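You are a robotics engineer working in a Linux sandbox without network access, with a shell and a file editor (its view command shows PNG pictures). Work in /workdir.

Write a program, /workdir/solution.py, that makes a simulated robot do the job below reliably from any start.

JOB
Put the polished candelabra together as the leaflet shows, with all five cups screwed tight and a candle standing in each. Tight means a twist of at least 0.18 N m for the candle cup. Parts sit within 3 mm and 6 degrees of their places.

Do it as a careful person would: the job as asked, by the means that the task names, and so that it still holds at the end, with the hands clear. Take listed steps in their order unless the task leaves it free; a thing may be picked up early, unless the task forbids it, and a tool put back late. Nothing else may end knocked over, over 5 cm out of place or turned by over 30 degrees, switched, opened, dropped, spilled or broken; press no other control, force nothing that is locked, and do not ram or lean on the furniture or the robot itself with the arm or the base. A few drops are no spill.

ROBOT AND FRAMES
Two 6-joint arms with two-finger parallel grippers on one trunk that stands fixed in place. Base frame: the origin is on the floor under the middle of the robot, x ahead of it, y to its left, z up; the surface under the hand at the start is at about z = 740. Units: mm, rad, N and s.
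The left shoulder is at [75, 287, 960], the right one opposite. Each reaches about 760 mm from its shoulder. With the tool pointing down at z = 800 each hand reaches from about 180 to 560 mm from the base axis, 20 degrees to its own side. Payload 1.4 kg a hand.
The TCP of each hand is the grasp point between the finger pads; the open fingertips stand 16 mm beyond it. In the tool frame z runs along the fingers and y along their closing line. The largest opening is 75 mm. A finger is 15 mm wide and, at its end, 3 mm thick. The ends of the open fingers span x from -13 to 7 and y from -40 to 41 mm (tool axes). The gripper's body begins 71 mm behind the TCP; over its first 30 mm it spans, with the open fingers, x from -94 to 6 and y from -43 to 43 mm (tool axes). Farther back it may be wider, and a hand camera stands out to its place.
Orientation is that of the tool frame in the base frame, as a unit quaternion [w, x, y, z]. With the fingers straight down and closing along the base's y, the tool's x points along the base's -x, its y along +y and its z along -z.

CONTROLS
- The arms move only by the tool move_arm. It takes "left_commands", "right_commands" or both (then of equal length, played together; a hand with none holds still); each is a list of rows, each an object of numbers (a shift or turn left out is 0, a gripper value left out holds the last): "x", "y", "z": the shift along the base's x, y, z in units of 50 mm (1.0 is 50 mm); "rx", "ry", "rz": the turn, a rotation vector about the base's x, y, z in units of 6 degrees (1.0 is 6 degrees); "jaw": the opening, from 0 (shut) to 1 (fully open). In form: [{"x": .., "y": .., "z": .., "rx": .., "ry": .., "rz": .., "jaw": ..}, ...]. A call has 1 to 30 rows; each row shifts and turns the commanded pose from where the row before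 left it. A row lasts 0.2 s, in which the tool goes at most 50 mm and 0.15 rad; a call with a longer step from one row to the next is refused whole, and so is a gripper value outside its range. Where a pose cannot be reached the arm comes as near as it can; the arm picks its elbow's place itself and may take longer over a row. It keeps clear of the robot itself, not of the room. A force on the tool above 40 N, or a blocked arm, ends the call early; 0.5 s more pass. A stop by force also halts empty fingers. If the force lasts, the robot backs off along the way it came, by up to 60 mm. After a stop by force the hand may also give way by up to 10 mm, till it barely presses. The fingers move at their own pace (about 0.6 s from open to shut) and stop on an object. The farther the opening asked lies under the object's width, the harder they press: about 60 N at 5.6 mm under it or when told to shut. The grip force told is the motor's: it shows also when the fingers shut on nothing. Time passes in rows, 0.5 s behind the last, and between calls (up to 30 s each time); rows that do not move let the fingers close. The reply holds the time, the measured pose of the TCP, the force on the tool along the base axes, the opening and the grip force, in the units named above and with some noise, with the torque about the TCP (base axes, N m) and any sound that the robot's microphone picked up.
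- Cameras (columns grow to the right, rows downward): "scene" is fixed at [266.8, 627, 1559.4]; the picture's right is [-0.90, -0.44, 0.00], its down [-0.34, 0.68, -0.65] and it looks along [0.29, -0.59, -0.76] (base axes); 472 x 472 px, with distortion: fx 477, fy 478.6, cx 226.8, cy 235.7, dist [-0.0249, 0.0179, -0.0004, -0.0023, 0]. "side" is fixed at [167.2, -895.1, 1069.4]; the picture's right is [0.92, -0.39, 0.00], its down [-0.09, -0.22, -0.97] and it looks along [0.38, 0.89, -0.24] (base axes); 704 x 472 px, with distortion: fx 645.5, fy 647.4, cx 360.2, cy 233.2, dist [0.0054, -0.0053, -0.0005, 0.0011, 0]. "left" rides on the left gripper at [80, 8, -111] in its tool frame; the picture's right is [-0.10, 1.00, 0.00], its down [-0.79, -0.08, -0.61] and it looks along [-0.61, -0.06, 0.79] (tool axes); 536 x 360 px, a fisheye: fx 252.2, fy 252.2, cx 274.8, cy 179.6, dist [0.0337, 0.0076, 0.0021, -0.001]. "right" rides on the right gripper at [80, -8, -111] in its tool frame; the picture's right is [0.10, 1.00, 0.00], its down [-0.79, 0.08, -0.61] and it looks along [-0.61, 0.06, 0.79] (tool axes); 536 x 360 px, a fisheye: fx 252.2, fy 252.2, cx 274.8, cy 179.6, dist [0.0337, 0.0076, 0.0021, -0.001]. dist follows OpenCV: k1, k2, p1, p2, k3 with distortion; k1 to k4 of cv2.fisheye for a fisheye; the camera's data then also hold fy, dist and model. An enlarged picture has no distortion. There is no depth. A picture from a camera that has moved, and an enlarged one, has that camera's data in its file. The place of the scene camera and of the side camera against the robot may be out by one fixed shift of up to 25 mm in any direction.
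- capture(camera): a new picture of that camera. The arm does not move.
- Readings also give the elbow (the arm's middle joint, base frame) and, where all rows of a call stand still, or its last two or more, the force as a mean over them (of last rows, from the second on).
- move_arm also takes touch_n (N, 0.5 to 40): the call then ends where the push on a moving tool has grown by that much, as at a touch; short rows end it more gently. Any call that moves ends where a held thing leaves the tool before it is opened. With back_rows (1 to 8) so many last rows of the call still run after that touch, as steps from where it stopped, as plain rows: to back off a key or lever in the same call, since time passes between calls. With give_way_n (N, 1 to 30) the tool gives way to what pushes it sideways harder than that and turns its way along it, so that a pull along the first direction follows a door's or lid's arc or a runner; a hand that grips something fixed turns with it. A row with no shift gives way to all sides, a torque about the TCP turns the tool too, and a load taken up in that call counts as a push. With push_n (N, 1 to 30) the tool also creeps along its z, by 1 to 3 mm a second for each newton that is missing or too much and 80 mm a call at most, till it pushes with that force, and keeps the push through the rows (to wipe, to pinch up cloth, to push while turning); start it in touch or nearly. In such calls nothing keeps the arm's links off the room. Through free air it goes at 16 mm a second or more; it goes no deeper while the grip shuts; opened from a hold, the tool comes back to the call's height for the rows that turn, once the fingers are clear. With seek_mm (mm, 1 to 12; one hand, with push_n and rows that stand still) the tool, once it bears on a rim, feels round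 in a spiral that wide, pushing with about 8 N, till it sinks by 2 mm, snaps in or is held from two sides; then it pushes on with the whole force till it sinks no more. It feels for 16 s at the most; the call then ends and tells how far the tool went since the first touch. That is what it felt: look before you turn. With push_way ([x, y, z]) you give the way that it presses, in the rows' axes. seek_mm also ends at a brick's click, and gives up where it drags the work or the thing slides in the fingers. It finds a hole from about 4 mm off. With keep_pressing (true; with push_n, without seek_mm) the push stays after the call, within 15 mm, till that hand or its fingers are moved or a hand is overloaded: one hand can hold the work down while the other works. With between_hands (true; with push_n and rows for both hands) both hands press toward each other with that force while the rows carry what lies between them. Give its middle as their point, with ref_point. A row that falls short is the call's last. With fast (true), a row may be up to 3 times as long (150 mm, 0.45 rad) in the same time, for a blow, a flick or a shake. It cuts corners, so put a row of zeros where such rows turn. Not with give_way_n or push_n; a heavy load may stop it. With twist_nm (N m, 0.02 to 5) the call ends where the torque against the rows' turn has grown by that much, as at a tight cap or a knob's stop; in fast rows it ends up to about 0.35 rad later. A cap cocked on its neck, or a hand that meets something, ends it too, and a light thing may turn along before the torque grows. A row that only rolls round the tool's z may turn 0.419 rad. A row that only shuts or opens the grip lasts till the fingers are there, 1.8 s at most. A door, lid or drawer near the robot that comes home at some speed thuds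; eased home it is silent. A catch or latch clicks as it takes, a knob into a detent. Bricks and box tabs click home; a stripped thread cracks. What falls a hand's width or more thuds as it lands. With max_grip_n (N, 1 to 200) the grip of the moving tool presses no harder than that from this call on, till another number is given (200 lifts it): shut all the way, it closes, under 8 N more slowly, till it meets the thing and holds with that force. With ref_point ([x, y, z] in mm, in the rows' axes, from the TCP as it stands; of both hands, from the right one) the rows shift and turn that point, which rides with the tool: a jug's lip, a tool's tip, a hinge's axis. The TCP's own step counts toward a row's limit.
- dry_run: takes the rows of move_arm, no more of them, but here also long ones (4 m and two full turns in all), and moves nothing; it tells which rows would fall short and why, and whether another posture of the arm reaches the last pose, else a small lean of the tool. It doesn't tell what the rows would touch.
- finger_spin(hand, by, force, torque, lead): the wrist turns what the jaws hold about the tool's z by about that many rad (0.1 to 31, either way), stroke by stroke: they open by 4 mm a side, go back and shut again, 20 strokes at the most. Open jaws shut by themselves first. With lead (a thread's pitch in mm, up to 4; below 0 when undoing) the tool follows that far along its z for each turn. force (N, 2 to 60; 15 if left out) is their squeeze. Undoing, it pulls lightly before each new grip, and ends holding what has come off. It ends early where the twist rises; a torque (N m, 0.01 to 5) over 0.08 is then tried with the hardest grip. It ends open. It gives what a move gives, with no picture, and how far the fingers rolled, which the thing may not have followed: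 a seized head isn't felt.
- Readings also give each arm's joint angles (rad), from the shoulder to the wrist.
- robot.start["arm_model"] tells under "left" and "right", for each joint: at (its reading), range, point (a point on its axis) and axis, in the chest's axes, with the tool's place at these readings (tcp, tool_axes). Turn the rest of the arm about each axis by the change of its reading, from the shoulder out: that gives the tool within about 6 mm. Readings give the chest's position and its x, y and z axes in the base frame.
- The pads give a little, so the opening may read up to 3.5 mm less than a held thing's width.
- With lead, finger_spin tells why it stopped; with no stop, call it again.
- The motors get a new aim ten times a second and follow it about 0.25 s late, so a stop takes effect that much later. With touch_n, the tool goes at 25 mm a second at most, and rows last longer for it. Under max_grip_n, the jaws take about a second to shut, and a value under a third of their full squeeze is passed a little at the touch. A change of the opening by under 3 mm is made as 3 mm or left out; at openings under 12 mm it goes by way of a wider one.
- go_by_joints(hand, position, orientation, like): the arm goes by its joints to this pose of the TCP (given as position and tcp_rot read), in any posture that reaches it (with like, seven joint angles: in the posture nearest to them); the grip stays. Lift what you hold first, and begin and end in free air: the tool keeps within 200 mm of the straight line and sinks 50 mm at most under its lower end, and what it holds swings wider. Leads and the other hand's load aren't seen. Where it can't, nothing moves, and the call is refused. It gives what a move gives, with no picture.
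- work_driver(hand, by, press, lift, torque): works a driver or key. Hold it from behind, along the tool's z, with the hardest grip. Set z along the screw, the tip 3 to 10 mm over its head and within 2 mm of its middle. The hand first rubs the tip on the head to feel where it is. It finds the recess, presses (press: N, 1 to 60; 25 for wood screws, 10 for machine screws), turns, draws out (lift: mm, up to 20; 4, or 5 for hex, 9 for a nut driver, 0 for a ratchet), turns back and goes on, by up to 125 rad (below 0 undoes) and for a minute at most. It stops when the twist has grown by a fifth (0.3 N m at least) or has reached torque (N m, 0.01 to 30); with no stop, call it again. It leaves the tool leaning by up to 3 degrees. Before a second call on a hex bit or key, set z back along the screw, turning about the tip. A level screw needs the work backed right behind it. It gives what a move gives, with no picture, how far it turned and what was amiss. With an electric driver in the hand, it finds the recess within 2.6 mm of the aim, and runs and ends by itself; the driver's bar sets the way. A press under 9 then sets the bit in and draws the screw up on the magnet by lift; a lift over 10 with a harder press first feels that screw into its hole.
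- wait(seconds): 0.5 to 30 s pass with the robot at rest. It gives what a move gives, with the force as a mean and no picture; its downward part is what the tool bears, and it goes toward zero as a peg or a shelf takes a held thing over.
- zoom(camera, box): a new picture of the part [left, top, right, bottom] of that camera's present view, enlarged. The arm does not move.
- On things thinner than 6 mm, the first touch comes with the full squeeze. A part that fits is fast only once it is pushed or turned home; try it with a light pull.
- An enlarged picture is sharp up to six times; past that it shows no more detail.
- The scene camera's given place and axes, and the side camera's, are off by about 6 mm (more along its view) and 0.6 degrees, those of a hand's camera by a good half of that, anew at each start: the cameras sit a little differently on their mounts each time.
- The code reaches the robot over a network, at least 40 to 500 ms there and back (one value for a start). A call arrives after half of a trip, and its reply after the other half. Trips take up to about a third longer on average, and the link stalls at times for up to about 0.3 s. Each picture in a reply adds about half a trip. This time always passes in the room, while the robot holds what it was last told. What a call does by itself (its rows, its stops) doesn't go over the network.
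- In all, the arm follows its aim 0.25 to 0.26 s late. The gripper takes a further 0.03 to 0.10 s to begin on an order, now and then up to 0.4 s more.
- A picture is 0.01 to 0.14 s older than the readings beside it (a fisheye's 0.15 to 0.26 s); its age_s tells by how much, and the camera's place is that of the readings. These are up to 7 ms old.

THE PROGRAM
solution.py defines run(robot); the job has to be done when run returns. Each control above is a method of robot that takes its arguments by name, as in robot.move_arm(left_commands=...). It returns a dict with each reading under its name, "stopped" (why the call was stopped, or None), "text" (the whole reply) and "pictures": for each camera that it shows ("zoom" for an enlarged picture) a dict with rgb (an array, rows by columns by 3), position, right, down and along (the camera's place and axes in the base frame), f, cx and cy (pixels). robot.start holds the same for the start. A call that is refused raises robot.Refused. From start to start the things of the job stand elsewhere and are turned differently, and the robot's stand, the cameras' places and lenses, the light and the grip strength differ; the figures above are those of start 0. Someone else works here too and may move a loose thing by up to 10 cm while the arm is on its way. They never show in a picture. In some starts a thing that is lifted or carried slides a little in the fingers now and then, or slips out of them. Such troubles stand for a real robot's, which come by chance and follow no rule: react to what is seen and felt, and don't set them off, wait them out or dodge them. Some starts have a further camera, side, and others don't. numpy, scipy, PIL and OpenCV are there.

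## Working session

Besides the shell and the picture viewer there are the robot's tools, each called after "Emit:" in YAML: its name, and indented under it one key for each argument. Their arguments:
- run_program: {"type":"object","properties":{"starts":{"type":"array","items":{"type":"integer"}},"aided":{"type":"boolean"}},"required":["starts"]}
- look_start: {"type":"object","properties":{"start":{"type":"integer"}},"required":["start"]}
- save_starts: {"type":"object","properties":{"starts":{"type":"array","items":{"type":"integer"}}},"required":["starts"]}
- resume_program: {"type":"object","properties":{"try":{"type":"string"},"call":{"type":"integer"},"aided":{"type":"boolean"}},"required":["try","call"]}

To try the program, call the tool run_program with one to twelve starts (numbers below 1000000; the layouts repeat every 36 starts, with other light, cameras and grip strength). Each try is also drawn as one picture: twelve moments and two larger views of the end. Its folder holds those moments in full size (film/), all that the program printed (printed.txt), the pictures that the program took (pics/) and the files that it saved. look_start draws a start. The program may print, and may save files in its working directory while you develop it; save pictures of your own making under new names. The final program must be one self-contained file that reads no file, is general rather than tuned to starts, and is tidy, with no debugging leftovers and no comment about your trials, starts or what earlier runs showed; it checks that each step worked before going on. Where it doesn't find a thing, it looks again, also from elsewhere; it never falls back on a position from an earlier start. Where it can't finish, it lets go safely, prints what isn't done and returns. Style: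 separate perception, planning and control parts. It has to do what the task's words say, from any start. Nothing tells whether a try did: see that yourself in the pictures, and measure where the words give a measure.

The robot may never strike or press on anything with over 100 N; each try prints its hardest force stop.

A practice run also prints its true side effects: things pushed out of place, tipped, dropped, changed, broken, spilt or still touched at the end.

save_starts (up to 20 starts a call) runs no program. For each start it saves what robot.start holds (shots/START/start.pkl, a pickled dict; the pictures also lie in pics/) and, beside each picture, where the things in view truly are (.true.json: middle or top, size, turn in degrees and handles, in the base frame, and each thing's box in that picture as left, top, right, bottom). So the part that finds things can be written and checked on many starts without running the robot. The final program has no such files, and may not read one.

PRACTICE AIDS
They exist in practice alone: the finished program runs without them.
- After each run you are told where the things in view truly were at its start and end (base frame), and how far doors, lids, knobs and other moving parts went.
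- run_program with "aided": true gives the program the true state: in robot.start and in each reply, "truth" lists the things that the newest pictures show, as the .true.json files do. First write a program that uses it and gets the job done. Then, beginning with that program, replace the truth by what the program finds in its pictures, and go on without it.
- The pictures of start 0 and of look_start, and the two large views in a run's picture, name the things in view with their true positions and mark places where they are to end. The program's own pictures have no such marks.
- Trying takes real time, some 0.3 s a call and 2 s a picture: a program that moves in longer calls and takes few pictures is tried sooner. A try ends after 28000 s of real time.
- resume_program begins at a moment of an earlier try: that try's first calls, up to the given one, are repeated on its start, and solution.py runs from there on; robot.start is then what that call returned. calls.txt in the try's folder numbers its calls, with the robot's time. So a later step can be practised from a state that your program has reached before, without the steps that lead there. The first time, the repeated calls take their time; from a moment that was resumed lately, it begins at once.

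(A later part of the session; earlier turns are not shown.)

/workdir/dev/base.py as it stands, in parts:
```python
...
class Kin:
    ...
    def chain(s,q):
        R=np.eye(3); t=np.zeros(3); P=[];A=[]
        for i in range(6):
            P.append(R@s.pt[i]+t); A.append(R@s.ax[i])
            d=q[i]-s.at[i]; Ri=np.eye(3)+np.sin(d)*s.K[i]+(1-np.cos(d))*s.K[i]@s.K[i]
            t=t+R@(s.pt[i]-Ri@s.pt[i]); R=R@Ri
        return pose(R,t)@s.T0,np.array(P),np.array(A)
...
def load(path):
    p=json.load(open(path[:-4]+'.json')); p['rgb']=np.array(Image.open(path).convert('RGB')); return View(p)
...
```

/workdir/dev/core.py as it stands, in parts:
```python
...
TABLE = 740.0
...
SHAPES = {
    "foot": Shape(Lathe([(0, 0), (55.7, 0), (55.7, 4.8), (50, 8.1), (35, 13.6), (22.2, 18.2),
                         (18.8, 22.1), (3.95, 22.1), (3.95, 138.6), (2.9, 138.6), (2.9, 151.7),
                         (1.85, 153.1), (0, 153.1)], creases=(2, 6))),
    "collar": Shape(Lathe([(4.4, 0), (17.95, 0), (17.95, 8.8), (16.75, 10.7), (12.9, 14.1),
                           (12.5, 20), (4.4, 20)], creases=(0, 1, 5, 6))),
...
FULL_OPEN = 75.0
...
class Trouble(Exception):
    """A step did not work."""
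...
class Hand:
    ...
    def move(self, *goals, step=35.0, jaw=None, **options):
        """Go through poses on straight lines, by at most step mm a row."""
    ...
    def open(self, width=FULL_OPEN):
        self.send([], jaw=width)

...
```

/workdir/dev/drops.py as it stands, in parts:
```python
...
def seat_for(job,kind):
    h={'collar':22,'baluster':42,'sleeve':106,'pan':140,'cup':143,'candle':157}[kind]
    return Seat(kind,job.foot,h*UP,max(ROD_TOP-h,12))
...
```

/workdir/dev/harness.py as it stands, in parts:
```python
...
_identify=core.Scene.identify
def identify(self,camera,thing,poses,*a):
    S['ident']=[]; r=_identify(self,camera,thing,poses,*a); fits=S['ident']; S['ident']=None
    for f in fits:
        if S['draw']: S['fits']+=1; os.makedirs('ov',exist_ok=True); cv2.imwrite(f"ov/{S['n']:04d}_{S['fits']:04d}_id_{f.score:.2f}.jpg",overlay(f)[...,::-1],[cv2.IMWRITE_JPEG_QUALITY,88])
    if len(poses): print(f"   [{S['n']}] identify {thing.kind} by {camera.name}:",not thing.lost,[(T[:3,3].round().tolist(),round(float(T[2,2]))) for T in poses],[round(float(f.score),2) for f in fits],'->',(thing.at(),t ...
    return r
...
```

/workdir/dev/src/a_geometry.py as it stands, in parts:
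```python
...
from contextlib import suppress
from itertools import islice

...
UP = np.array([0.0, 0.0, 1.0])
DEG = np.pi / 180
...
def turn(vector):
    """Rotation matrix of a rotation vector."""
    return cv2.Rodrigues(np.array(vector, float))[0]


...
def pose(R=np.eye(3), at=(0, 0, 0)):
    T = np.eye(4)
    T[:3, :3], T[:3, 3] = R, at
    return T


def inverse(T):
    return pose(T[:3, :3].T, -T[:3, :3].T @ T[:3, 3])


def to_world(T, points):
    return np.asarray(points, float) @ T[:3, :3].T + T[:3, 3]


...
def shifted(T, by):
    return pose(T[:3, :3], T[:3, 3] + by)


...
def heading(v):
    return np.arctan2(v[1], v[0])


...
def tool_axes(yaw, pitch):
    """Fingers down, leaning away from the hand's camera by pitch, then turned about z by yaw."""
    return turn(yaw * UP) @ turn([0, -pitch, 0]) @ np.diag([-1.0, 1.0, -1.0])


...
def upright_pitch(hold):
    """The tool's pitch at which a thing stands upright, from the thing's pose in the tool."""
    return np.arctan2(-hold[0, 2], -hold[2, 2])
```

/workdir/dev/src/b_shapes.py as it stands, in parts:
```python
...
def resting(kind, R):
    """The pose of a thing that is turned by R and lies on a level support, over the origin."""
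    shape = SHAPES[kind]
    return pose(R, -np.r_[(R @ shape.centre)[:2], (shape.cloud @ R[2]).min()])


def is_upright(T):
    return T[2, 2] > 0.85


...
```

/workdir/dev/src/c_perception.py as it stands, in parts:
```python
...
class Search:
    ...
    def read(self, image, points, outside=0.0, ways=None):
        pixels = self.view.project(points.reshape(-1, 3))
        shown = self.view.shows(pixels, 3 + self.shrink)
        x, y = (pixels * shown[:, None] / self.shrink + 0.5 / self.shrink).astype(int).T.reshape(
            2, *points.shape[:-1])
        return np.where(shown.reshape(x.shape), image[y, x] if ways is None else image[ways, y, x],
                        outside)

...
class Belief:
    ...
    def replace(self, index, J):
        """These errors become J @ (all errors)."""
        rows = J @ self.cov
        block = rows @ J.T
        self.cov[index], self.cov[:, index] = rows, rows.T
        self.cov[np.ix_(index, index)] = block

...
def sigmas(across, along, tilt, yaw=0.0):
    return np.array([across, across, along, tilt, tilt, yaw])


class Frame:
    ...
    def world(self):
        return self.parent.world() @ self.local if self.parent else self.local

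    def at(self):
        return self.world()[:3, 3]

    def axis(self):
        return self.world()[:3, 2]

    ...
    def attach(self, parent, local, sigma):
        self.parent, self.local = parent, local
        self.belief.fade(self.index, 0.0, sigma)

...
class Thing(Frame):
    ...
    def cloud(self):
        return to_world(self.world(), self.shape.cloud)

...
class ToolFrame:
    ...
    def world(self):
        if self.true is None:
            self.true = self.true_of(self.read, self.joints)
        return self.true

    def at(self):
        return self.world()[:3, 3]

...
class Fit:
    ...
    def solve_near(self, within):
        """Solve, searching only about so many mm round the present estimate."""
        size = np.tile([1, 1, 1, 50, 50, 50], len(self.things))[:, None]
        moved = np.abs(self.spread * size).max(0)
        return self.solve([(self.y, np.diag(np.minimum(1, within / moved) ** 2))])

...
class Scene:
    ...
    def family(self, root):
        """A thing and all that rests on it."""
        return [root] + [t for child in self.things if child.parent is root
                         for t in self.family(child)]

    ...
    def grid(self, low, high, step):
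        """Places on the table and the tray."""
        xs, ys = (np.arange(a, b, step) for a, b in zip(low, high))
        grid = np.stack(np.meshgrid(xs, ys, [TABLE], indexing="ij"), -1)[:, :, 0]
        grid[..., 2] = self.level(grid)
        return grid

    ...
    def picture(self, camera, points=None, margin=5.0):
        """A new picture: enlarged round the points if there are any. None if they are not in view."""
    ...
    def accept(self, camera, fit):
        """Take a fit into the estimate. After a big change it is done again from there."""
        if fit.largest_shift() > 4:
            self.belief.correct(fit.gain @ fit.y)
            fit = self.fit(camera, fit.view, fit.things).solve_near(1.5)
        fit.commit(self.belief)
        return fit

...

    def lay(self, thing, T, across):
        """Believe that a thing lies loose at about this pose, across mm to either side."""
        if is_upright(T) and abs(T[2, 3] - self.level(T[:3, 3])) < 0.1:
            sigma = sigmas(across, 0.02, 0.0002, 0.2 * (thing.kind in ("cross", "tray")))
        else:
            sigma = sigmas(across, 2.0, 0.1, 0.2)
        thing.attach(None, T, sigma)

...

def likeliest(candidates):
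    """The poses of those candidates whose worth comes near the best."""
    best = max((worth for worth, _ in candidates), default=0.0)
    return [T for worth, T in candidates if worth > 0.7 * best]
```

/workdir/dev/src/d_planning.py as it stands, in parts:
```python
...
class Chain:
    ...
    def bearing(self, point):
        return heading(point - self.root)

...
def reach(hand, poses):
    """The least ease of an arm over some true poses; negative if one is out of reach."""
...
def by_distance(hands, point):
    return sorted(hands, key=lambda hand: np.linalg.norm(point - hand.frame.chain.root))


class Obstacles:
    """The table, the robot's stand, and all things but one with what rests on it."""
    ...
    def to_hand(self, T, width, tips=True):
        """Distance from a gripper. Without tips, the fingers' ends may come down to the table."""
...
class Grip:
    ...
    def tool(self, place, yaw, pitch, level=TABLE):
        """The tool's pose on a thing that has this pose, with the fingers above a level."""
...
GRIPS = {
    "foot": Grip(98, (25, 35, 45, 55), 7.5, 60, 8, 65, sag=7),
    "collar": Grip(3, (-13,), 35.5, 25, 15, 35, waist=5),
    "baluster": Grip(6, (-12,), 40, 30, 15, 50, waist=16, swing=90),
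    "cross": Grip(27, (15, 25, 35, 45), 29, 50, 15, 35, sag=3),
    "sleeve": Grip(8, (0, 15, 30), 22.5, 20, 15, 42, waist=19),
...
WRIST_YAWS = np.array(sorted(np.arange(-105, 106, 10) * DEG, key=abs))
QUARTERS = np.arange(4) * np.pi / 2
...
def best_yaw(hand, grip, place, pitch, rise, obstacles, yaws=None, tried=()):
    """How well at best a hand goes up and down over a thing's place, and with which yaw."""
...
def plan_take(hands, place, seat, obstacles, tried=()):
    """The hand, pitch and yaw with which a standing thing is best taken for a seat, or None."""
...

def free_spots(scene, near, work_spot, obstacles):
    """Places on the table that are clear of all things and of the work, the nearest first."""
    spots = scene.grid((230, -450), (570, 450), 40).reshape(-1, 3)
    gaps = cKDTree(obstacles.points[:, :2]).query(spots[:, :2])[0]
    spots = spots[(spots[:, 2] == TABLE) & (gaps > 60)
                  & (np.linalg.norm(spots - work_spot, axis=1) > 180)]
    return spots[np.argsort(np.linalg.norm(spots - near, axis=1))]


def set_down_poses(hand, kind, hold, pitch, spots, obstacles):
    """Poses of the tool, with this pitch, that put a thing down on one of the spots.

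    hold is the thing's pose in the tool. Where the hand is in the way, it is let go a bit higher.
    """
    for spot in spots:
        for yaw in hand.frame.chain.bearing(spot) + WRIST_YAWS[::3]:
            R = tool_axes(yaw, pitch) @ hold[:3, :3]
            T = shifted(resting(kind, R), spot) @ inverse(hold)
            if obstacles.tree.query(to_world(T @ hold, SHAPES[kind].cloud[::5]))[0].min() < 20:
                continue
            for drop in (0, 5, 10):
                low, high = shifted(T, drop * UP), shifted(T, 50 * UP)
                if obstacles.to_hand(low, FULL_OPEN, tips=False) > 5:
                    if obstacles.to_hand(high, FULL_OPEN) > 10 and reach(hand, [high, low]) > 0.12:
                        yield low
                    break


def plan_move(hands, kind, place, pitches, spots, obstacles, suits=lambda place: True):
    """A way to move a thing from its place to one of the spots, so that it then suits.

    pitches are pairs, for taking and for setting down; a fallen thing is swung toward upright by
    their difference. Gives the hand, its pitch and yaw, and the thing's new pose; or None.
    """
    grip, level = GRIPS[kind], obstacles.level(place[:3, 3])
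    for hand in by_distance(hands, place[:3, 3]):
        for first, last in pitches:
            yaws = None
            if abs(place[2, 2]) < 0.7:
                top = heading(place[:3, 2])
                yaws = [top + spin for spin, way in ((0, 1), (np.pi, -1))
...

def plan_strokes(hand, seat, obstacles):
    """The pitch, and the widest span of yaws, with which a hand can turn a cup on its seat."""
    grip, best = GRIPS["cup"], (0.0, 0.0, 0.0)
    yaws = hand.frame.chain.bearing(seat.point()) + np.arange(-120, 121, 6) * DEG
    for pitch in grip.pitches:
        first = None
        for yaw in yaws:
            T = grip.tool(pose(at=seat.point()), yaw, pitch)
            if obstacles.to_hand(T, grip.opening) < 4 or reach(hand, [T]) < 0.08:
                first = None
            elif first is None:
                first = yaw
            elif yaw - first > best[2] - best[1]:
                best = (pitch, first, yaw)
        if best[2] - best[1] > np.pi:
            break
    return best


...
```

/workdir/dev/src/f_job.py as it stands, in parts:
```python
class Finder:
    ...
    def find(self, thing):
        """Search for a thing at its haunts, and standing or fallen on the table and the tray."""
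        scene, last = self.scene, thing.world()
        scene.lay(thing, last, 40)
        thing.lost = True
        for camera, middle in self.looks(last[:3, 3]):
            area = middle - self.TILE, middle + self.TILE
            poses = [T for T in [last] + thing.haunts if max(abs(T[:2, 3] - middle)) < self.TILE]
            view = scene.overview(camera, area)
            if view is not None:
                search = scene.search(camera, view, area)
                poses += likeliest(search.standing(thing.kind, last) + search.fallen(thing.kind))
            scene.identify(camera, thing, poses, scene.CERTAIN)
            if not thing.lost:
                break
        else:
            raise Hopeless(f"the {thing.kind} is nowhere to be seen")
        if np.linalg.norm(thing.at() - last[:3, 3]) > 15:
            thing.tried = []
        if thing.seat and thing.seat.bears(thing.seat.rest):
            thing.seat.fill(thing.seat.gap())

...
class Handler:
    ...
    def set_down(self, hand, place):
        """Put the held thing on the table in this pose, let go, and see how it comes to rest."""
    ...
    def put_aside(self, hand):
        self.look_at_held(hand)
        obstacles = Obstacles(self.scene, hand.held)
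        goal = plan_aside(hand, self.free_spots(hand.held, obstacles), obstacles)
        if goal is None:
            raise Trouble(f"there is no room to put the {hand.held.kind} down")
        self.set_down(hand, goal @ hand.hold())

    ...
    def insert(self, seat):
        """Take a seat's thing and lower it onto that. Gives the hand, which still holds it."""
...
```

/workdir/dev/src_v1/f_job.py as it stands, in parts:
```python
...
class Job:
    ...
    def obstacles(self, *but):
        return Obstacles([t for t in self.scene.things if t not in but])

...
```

View /tmp/ov.png

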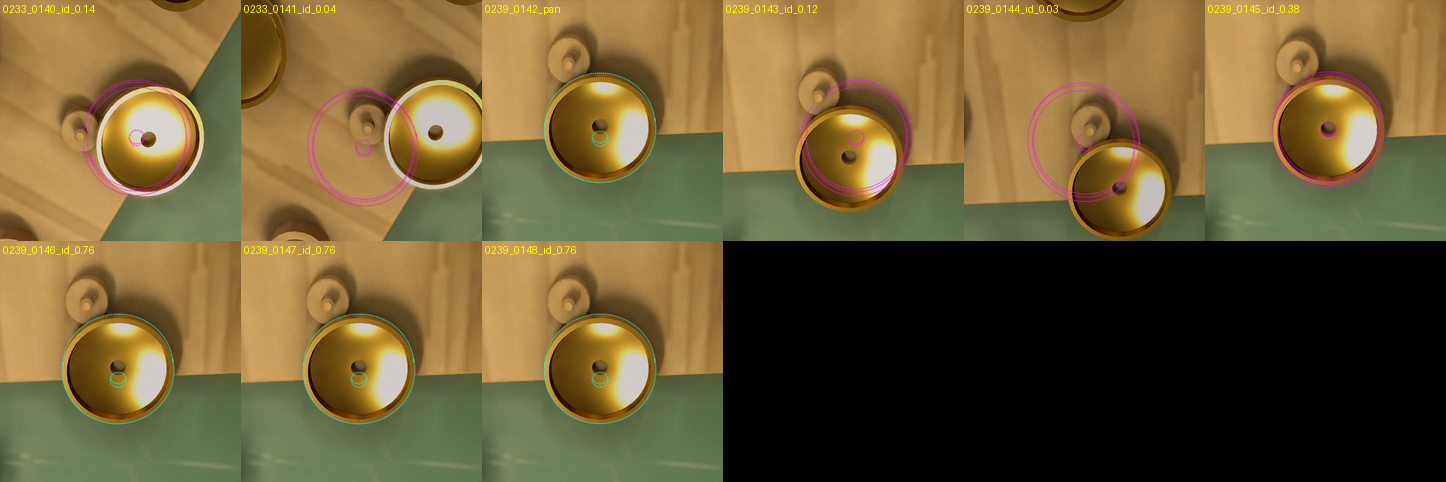

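```bash
cd /workdir
python3 - <<'E'
p='/workdir/dev/src/d_planning.py'; s=open(p).read()
a=s.index('def free_spots('); b=s.index('def plan_strokes(')
s=s[:a]+'''def free_spots(scene, near, work_spot, obstacles):
    """A few places on the table, clear of all things, the work and each other; nearest first."""
    spots = scene.grid((230, -450), (570, 450), 20).reshape(-1, 3)
    gaps = cKDTree(obstacles.points[:, :2]).query(spots[:, :2])[0]
    spots = spots[(spots[:, 2] == TABLE) & (gaps > 60)
                  & (np.linalg.norm(spots - work_spot, axis=1) > 180)]
    chosen = []
    for spot in spots[np.argsort(np.linalg.norm(spots - near, axis=1))]:
        if all(np.linalg.norm(spot - other) > 70 for other in chosen):
            chosen.append(spot)
    return chosen[:8]


def set_downs(hand, kind, hold, pitch, spots, obstacles):
    """The poses in which a hand, with this pitch, can put a thing down on one of the spots.

    hold is the thing's pose in the tool. If need be, it is let go a little above the table.
    """
    for drop, spot, swing in product((0, 8), spots, WRIST_YAWS[::3]):
        R = tool_axes(hand.frame.chain.bearing(spot) + swing, pitch) @ hold[:3, :3]
        place = shifted(resting(kind, R), spot + drop * UP)
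        low = place @ inverse(hold)
        high = shifted(low, 50 * UP)
        if (obstacles.tree.query(to_world(place, SHAPES[kind].cloud[::5]))[0].min() > 20
                and obstacles.to_hand(low, FULL_OPEN, tips=False) > 5
                and obstacles.to_hand(high, FULL_OPEN) > 10 and reach(hand, [high, low]) > 0.1):
            yield place


def plan_aside(hand, spots, obstacles):
    """The pose in which a hand puts down what it holds, upright if it can; or None."""
    return next((place for pitch in (upright_pitch(hand.hold()), 0.0)
                 for place in set_downs(hand, hand.held.kind, hand.hold(), pitch, spots,
                                        obstacles)), None)


def moves(hands, kind, place, pitches, spots, obstacles):
    """Ways to move a thing to one of the spots: a hand, its pitch and yaw, and the new pose.

    pitches are pairs, for taking and for setting down; a fallen thing is swung toward upright by
    their difference.
    """
    grip, level = GRIPS[kind], obstacles.level(place[:3, 3])
    for hand, (first, last) in product(by_distance(hands, place[:3, 3]), pitches):
        yaws = None
        if abs(place[2, 2]) < 0.7:
            yaws = [heading(place[:3, 2]) + spin for spin, way in ((0, 1), (np.pi, -1))
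                    if way * (last - first) >= 0]
        elif kind == "cross":
            yaws = heading(place[:3, 0]) + np.pi / 4 + QUARTERS
        yaw = best_yaw(hand, grip, place, first, grip.hover, obstacles, yaws)[1]
        if yaw is not None:
            hold = inverse(grip.tool(place, yaw, first, level)) @ place
            for goal in set_downs(hand, kind, hold, last, spots, obstacles):
                yield hand, first, yaw, goal


def plan_rescue(hands, thing, seat, spots, obstacles):
    """A move that brings a thing nearer to standing where it can be taken for its seat."""
    kind, place, grip = thing.kind, thing.world(), GRIPS[thing.kind]
    swings = [(pitch, pitch - np.sign(pitch) * grip.swing)
              for pitch in np.array([50, -28, 44, -36]) * DEG]
    carries = [(pitch, pitch) for pitch in np.array([15, 0, 30, 45, -13]) * DEG]

    def swung(start):
        return next(moves(hands, kind, start, swings, spots, obstacles), None)

    def carried(then):
        return next((move for move in islice(moves(hands, kind, place, carries, spots, obstacles),
                                             24) if then(move[-1])), None)

    if is_upright(place):
        return carried(lambda goal: plan_take(hands, goal, seat, obstacles))
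    return (swung(place) or carried(swung)) if grip.waist else None


'''+s[b:]
open(p,'w').write(s)
p='/workdir/dev/src/a_geometry.py'; s=open(p).read()
s=s.replace("from itertools import islice","from itertools import islice, product"); open(p,'w').write(s)
p='/workdir/dev/src/f_job.py'; s=open(p).read()
s=s.replace('''        goal = plan_aside(hand, self.free_spots(hand.held, obstacles), obstacles)
        if goal is None:
            raise Trouble(f"there is no room to put the {hand.held.kind} down")
        self.set_down(hand, goal @ hand.hold())''','''        place = plan_aside(hand, self.free_spots(hand.held, obstacles), obstacles)
        if place is None:
            raise Trouble(f"there is no room to put the {hand.held.kind} down")
        self.set_down(hand, place)''')
s=s.replace("scene.identify(camera, thing, poses, scene.CERTAIN)","scene.identify(camera, thing, poses, again=True)")
s=s.replace('''        scene.lay(thing, last, 40)
        thing.lost = True''','''        scene.lay(thing, last, 40)
        thing.lost = True''')
open(p,'w').write(s)

p='/workdir/dev/src/c_perception.py'; s=open(p).read()
a=s.index('    def lay(self, thing, T, across):'); b=s.index('def likeliest(')
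s=s[:a]+'''    def lay(self, thing, T, across, askew=False):
        """Believe that a thing lies loose at about this pose, across mm to either side."""
        if askew or T[2, 2] < 0.9999 or abs(T[2, 3] - self.level(T[:3, 3])) > 0.1:
            sigma = sigmas(across, 2.0, 0.1, 0.2)
        else:
            sigma = sigmas(across, 0.02, 0.0002, 0.2 * (thing.kind in ("cross", "tray")))
        thing.attach(None, T, sigma)

    def identify(self, camera, thing, poses, again=False):
        """Look closely at each pose proposed for a lost thing; take the best, if it is there.

        A thing that is searched for again may have fallen, so it may also lean on something.
        """
        least, across = (self.CERTAIN, 8) if again else (self.SURE, 40)
        before, found = thing.world(), []

        def fitted(T, view, askew):
            self.lay(thing, T, across, askew)
            return self.fit(camera, view, self.family(thing)).solve_near(2.5)

        for T in poses:
            view = self.picture(camera, to_world(T, thing.shape.cloud), 12)
            for askew in (False, True)[:1 + again] if view else ():
                fit = fitted(T, view, askew)
                score = fit.score - 0.06 * askew
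                if (score > least and fit.counts.sum() > 60 and fit.exposed > 0.5
                        and np.linalg.norm((fit.spread @ fit.y)[:3]) < 2 * across):
                    found.append(((score - 0.45) * fit.counts.sum(), T, view, askew))
        thing.lost = not found
        if found:
            self.accept(camera, fitted(*max(found, key=lambda option: option[0])[1:]))
        else:
            self.lay(thing, before, 40)


'''+s[b:]
open(p,'w').write(s)
p='/workdir/dev/harness.py'; s=open(p).read()
s=s.replace("def identify(self,camera,thing,poses,*a):","def identify(self,camera,thing,poses,**a):").replace("r=_identify(self,camera,thing,poses,*a)","r=_identify(self,camera,thing,poses,**a)")
open(p,'w').write(s)
E
python3 dev/build.py
cat > /tmp/t.py <<'E'
import sys; sys.path.insert(0,'/workdir/dev')
from drops import *
job,n=pickle.load(open('/workdir/runs/023_start42/ck_trouble4.pkl','rb'))
H=job.handler; sc=job.scene
pan=[t for t in sc.things if t.kind=='pan' and t.parent is None][0]; print(pan.at(),pan.axis())
ob=Obstacles(sc,pan); spots=H.free_spots(pan,ob); print(np.array(spots)[:,:2].tolist())
t=time.time(); r=plan_rescue(H.hands,pan,seat_for(job,'pan'),spots,ob); print(r and (r[0].side,np.degrees(r[1:3]),r[3][:3,2:].T),time.time()-t)
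g=GRIPS['pan']; place=shifted(resting('pan',turn([np.pi,0,0])),np.array([330,-230,740.]))
h=sc.hands['right']
for first in (50,-28,44,-36):
    p=first*DEG; last=p-np.sign(p)*g.swing
    w,yaw=best_yaw(h,g,place,p,g.hover,ob); print(first,w,yaw)
    if yaw is not None:
        hold=inverse(g.tool(place,yaw,p,740))@place
        for spot in spots[:3]:
          for sw in WRIST_YAWS[::3]:
            R=tool_axes(h.frame.chain.bearing(spot)+sw,last)@hold[:3,:3]; pl=shifted(resting('pan',R),spot); low=pl@inverse(hold)
            print('   ',spot[:2],round(np.degrees(sw)),round(ob.to_hand(low,75,False),1),round(reach(h,[shifted(low,50*UP),low]),2),end=';')
        print()
E
timeout 300 python3 /tmp/t.py
```

```text
[388.88 -67.13 763.89] [ 0.02 -0.16 -0.99]
[[550.0, 10.0], [230.0, -150.0], [450.0, 110.0], [530.0, 90.0], [250.0, -230.0], [410.0, 170.0], [490.0, 170.0], [250.0, -310.0]]
None 41.06561636924744
50 -0.3731583928065867 0.5158204964034603
    [550.  10.] -5 -51.0 -1.0;    [550.  10.] 15 -10.1 -1.0;    [550.  10.] -35 -75.0 -1.0;    [550.  10.] 45 -10.1 -1.0;    [550.  10.] -65 -41.0 -1.0;    [550.  10.] 75 -10.1 -1.0;    [550.  10.] -95 -10.1 -1.0;    [550.  10.] 105 -11.8 -1.0;    [ 230. -150.] -5 -20.1 0.02;    [ 230. -150.] 15 -20.1 0.03;    [ 230. -150.] -35 -20.1 0.11;    [ 230. -150.] 45 -10.1 0.17;    [ 230. -150.] -65 -20.1 0.33;    [ 230. -150.] 75 -47.7 0.43;    [ 230. -150.] -95 -20.1 0.67;    [ 230. -150.] 105 -80.9 0.71;    [450. 110.] -5 -10.1 -1.0;    [450. 110.] 15 -10.1 -1.0;    [450. 110.] -35 -10.1 -1.0;    [450. 110.] 45 -10.1 -1.0;    [450. 110.] -65 -10.1 -1.0;    [450. 110.] 75 -10.1 -1.0;    [450. 110.] -95 -11.8 -1.0;    [450. 110.] 105 -10.1 -1.0;
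-28 -inf None
44 0.03406907358147562 0.5158204964034603
    [550.  10.] -5 -62.8 -1.0;    [550.  10.] 15 -21.1 -1.0;    [550.  10.] -35 -87.4 -1.0;    [550.  10.] 45 -21.1 -1.0;    [550.  10.] -65 -52.2 -1.0;    [550.  10.] 75 -21.1 -1.0;    [550.  10.] -95 -21.1 -1.0;    [550.  10.] 105 -21.1 -1.0;    [ 230. -150.] -5 -31.1 -0.09;    [ 230. -150.] 15 -31.1 -0.07;    [ 230. -150.] -35 -31.1 0.01;    [ 230. -150.] 45 -21.1 0.07;    [ 230. -150.] -65 -31.1 0.24;    [ 230. -150.] 75 -46.4 0.34;    [ 230. -150.] -95 -31.1 0.6;    [ 230. -150.] 105 -79.9 0.76;    [450. 110.] -5 -21.1 -1.0;    [450. 110.] 15 -21.1 -1.0;    [450. 110.] -35 -21.1 -1.0;    [450. 110.] 45 -21.1 -1.0;    [450. 110.] -65 -21.1 -1.0;    [450. 110.] 75 -21.1 -1.0;    [450. 110.] -95 -21.1 -1.0;    [450. 110.] 105 -21.1 -1.0;
-36 -inf None
```

```bash
cd /workdir; wc -l dev/src/*.py; cat solution.py
```

```text
   127 dev/src/a_geometry.py
   250 dev/src/b_shapes.py
   764 dev/src/c_perception.py
   438 dev/src/d_planning.py
   203 dev/src/e_control.py
   495 dev/src/f_job.py
  2277 total
import sys; sys.path.insert(0,'/workdir/dev')
from drops import *
PLANS={0:[('cup',15,-40,0.5),('candle',15,-25,0.6),('sleeve',15,-50,0.3)],
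       1:[('baluster',15,-50,0.2),('pan',50,60,0.5),('cup',20,45,0.1)],
       2:[('collar',25,-68,0.2),('candle',20,25,0.2),('pan',25,-30,0.1)],
       3:[('sleeve',20,-45,0.1),('cup',40,45,0.4),('candle',15,30,0.75)]}
def run(robot): devrun(robot,until='standingfoot',after=scenario(PLANS[start_no()%4]))
```

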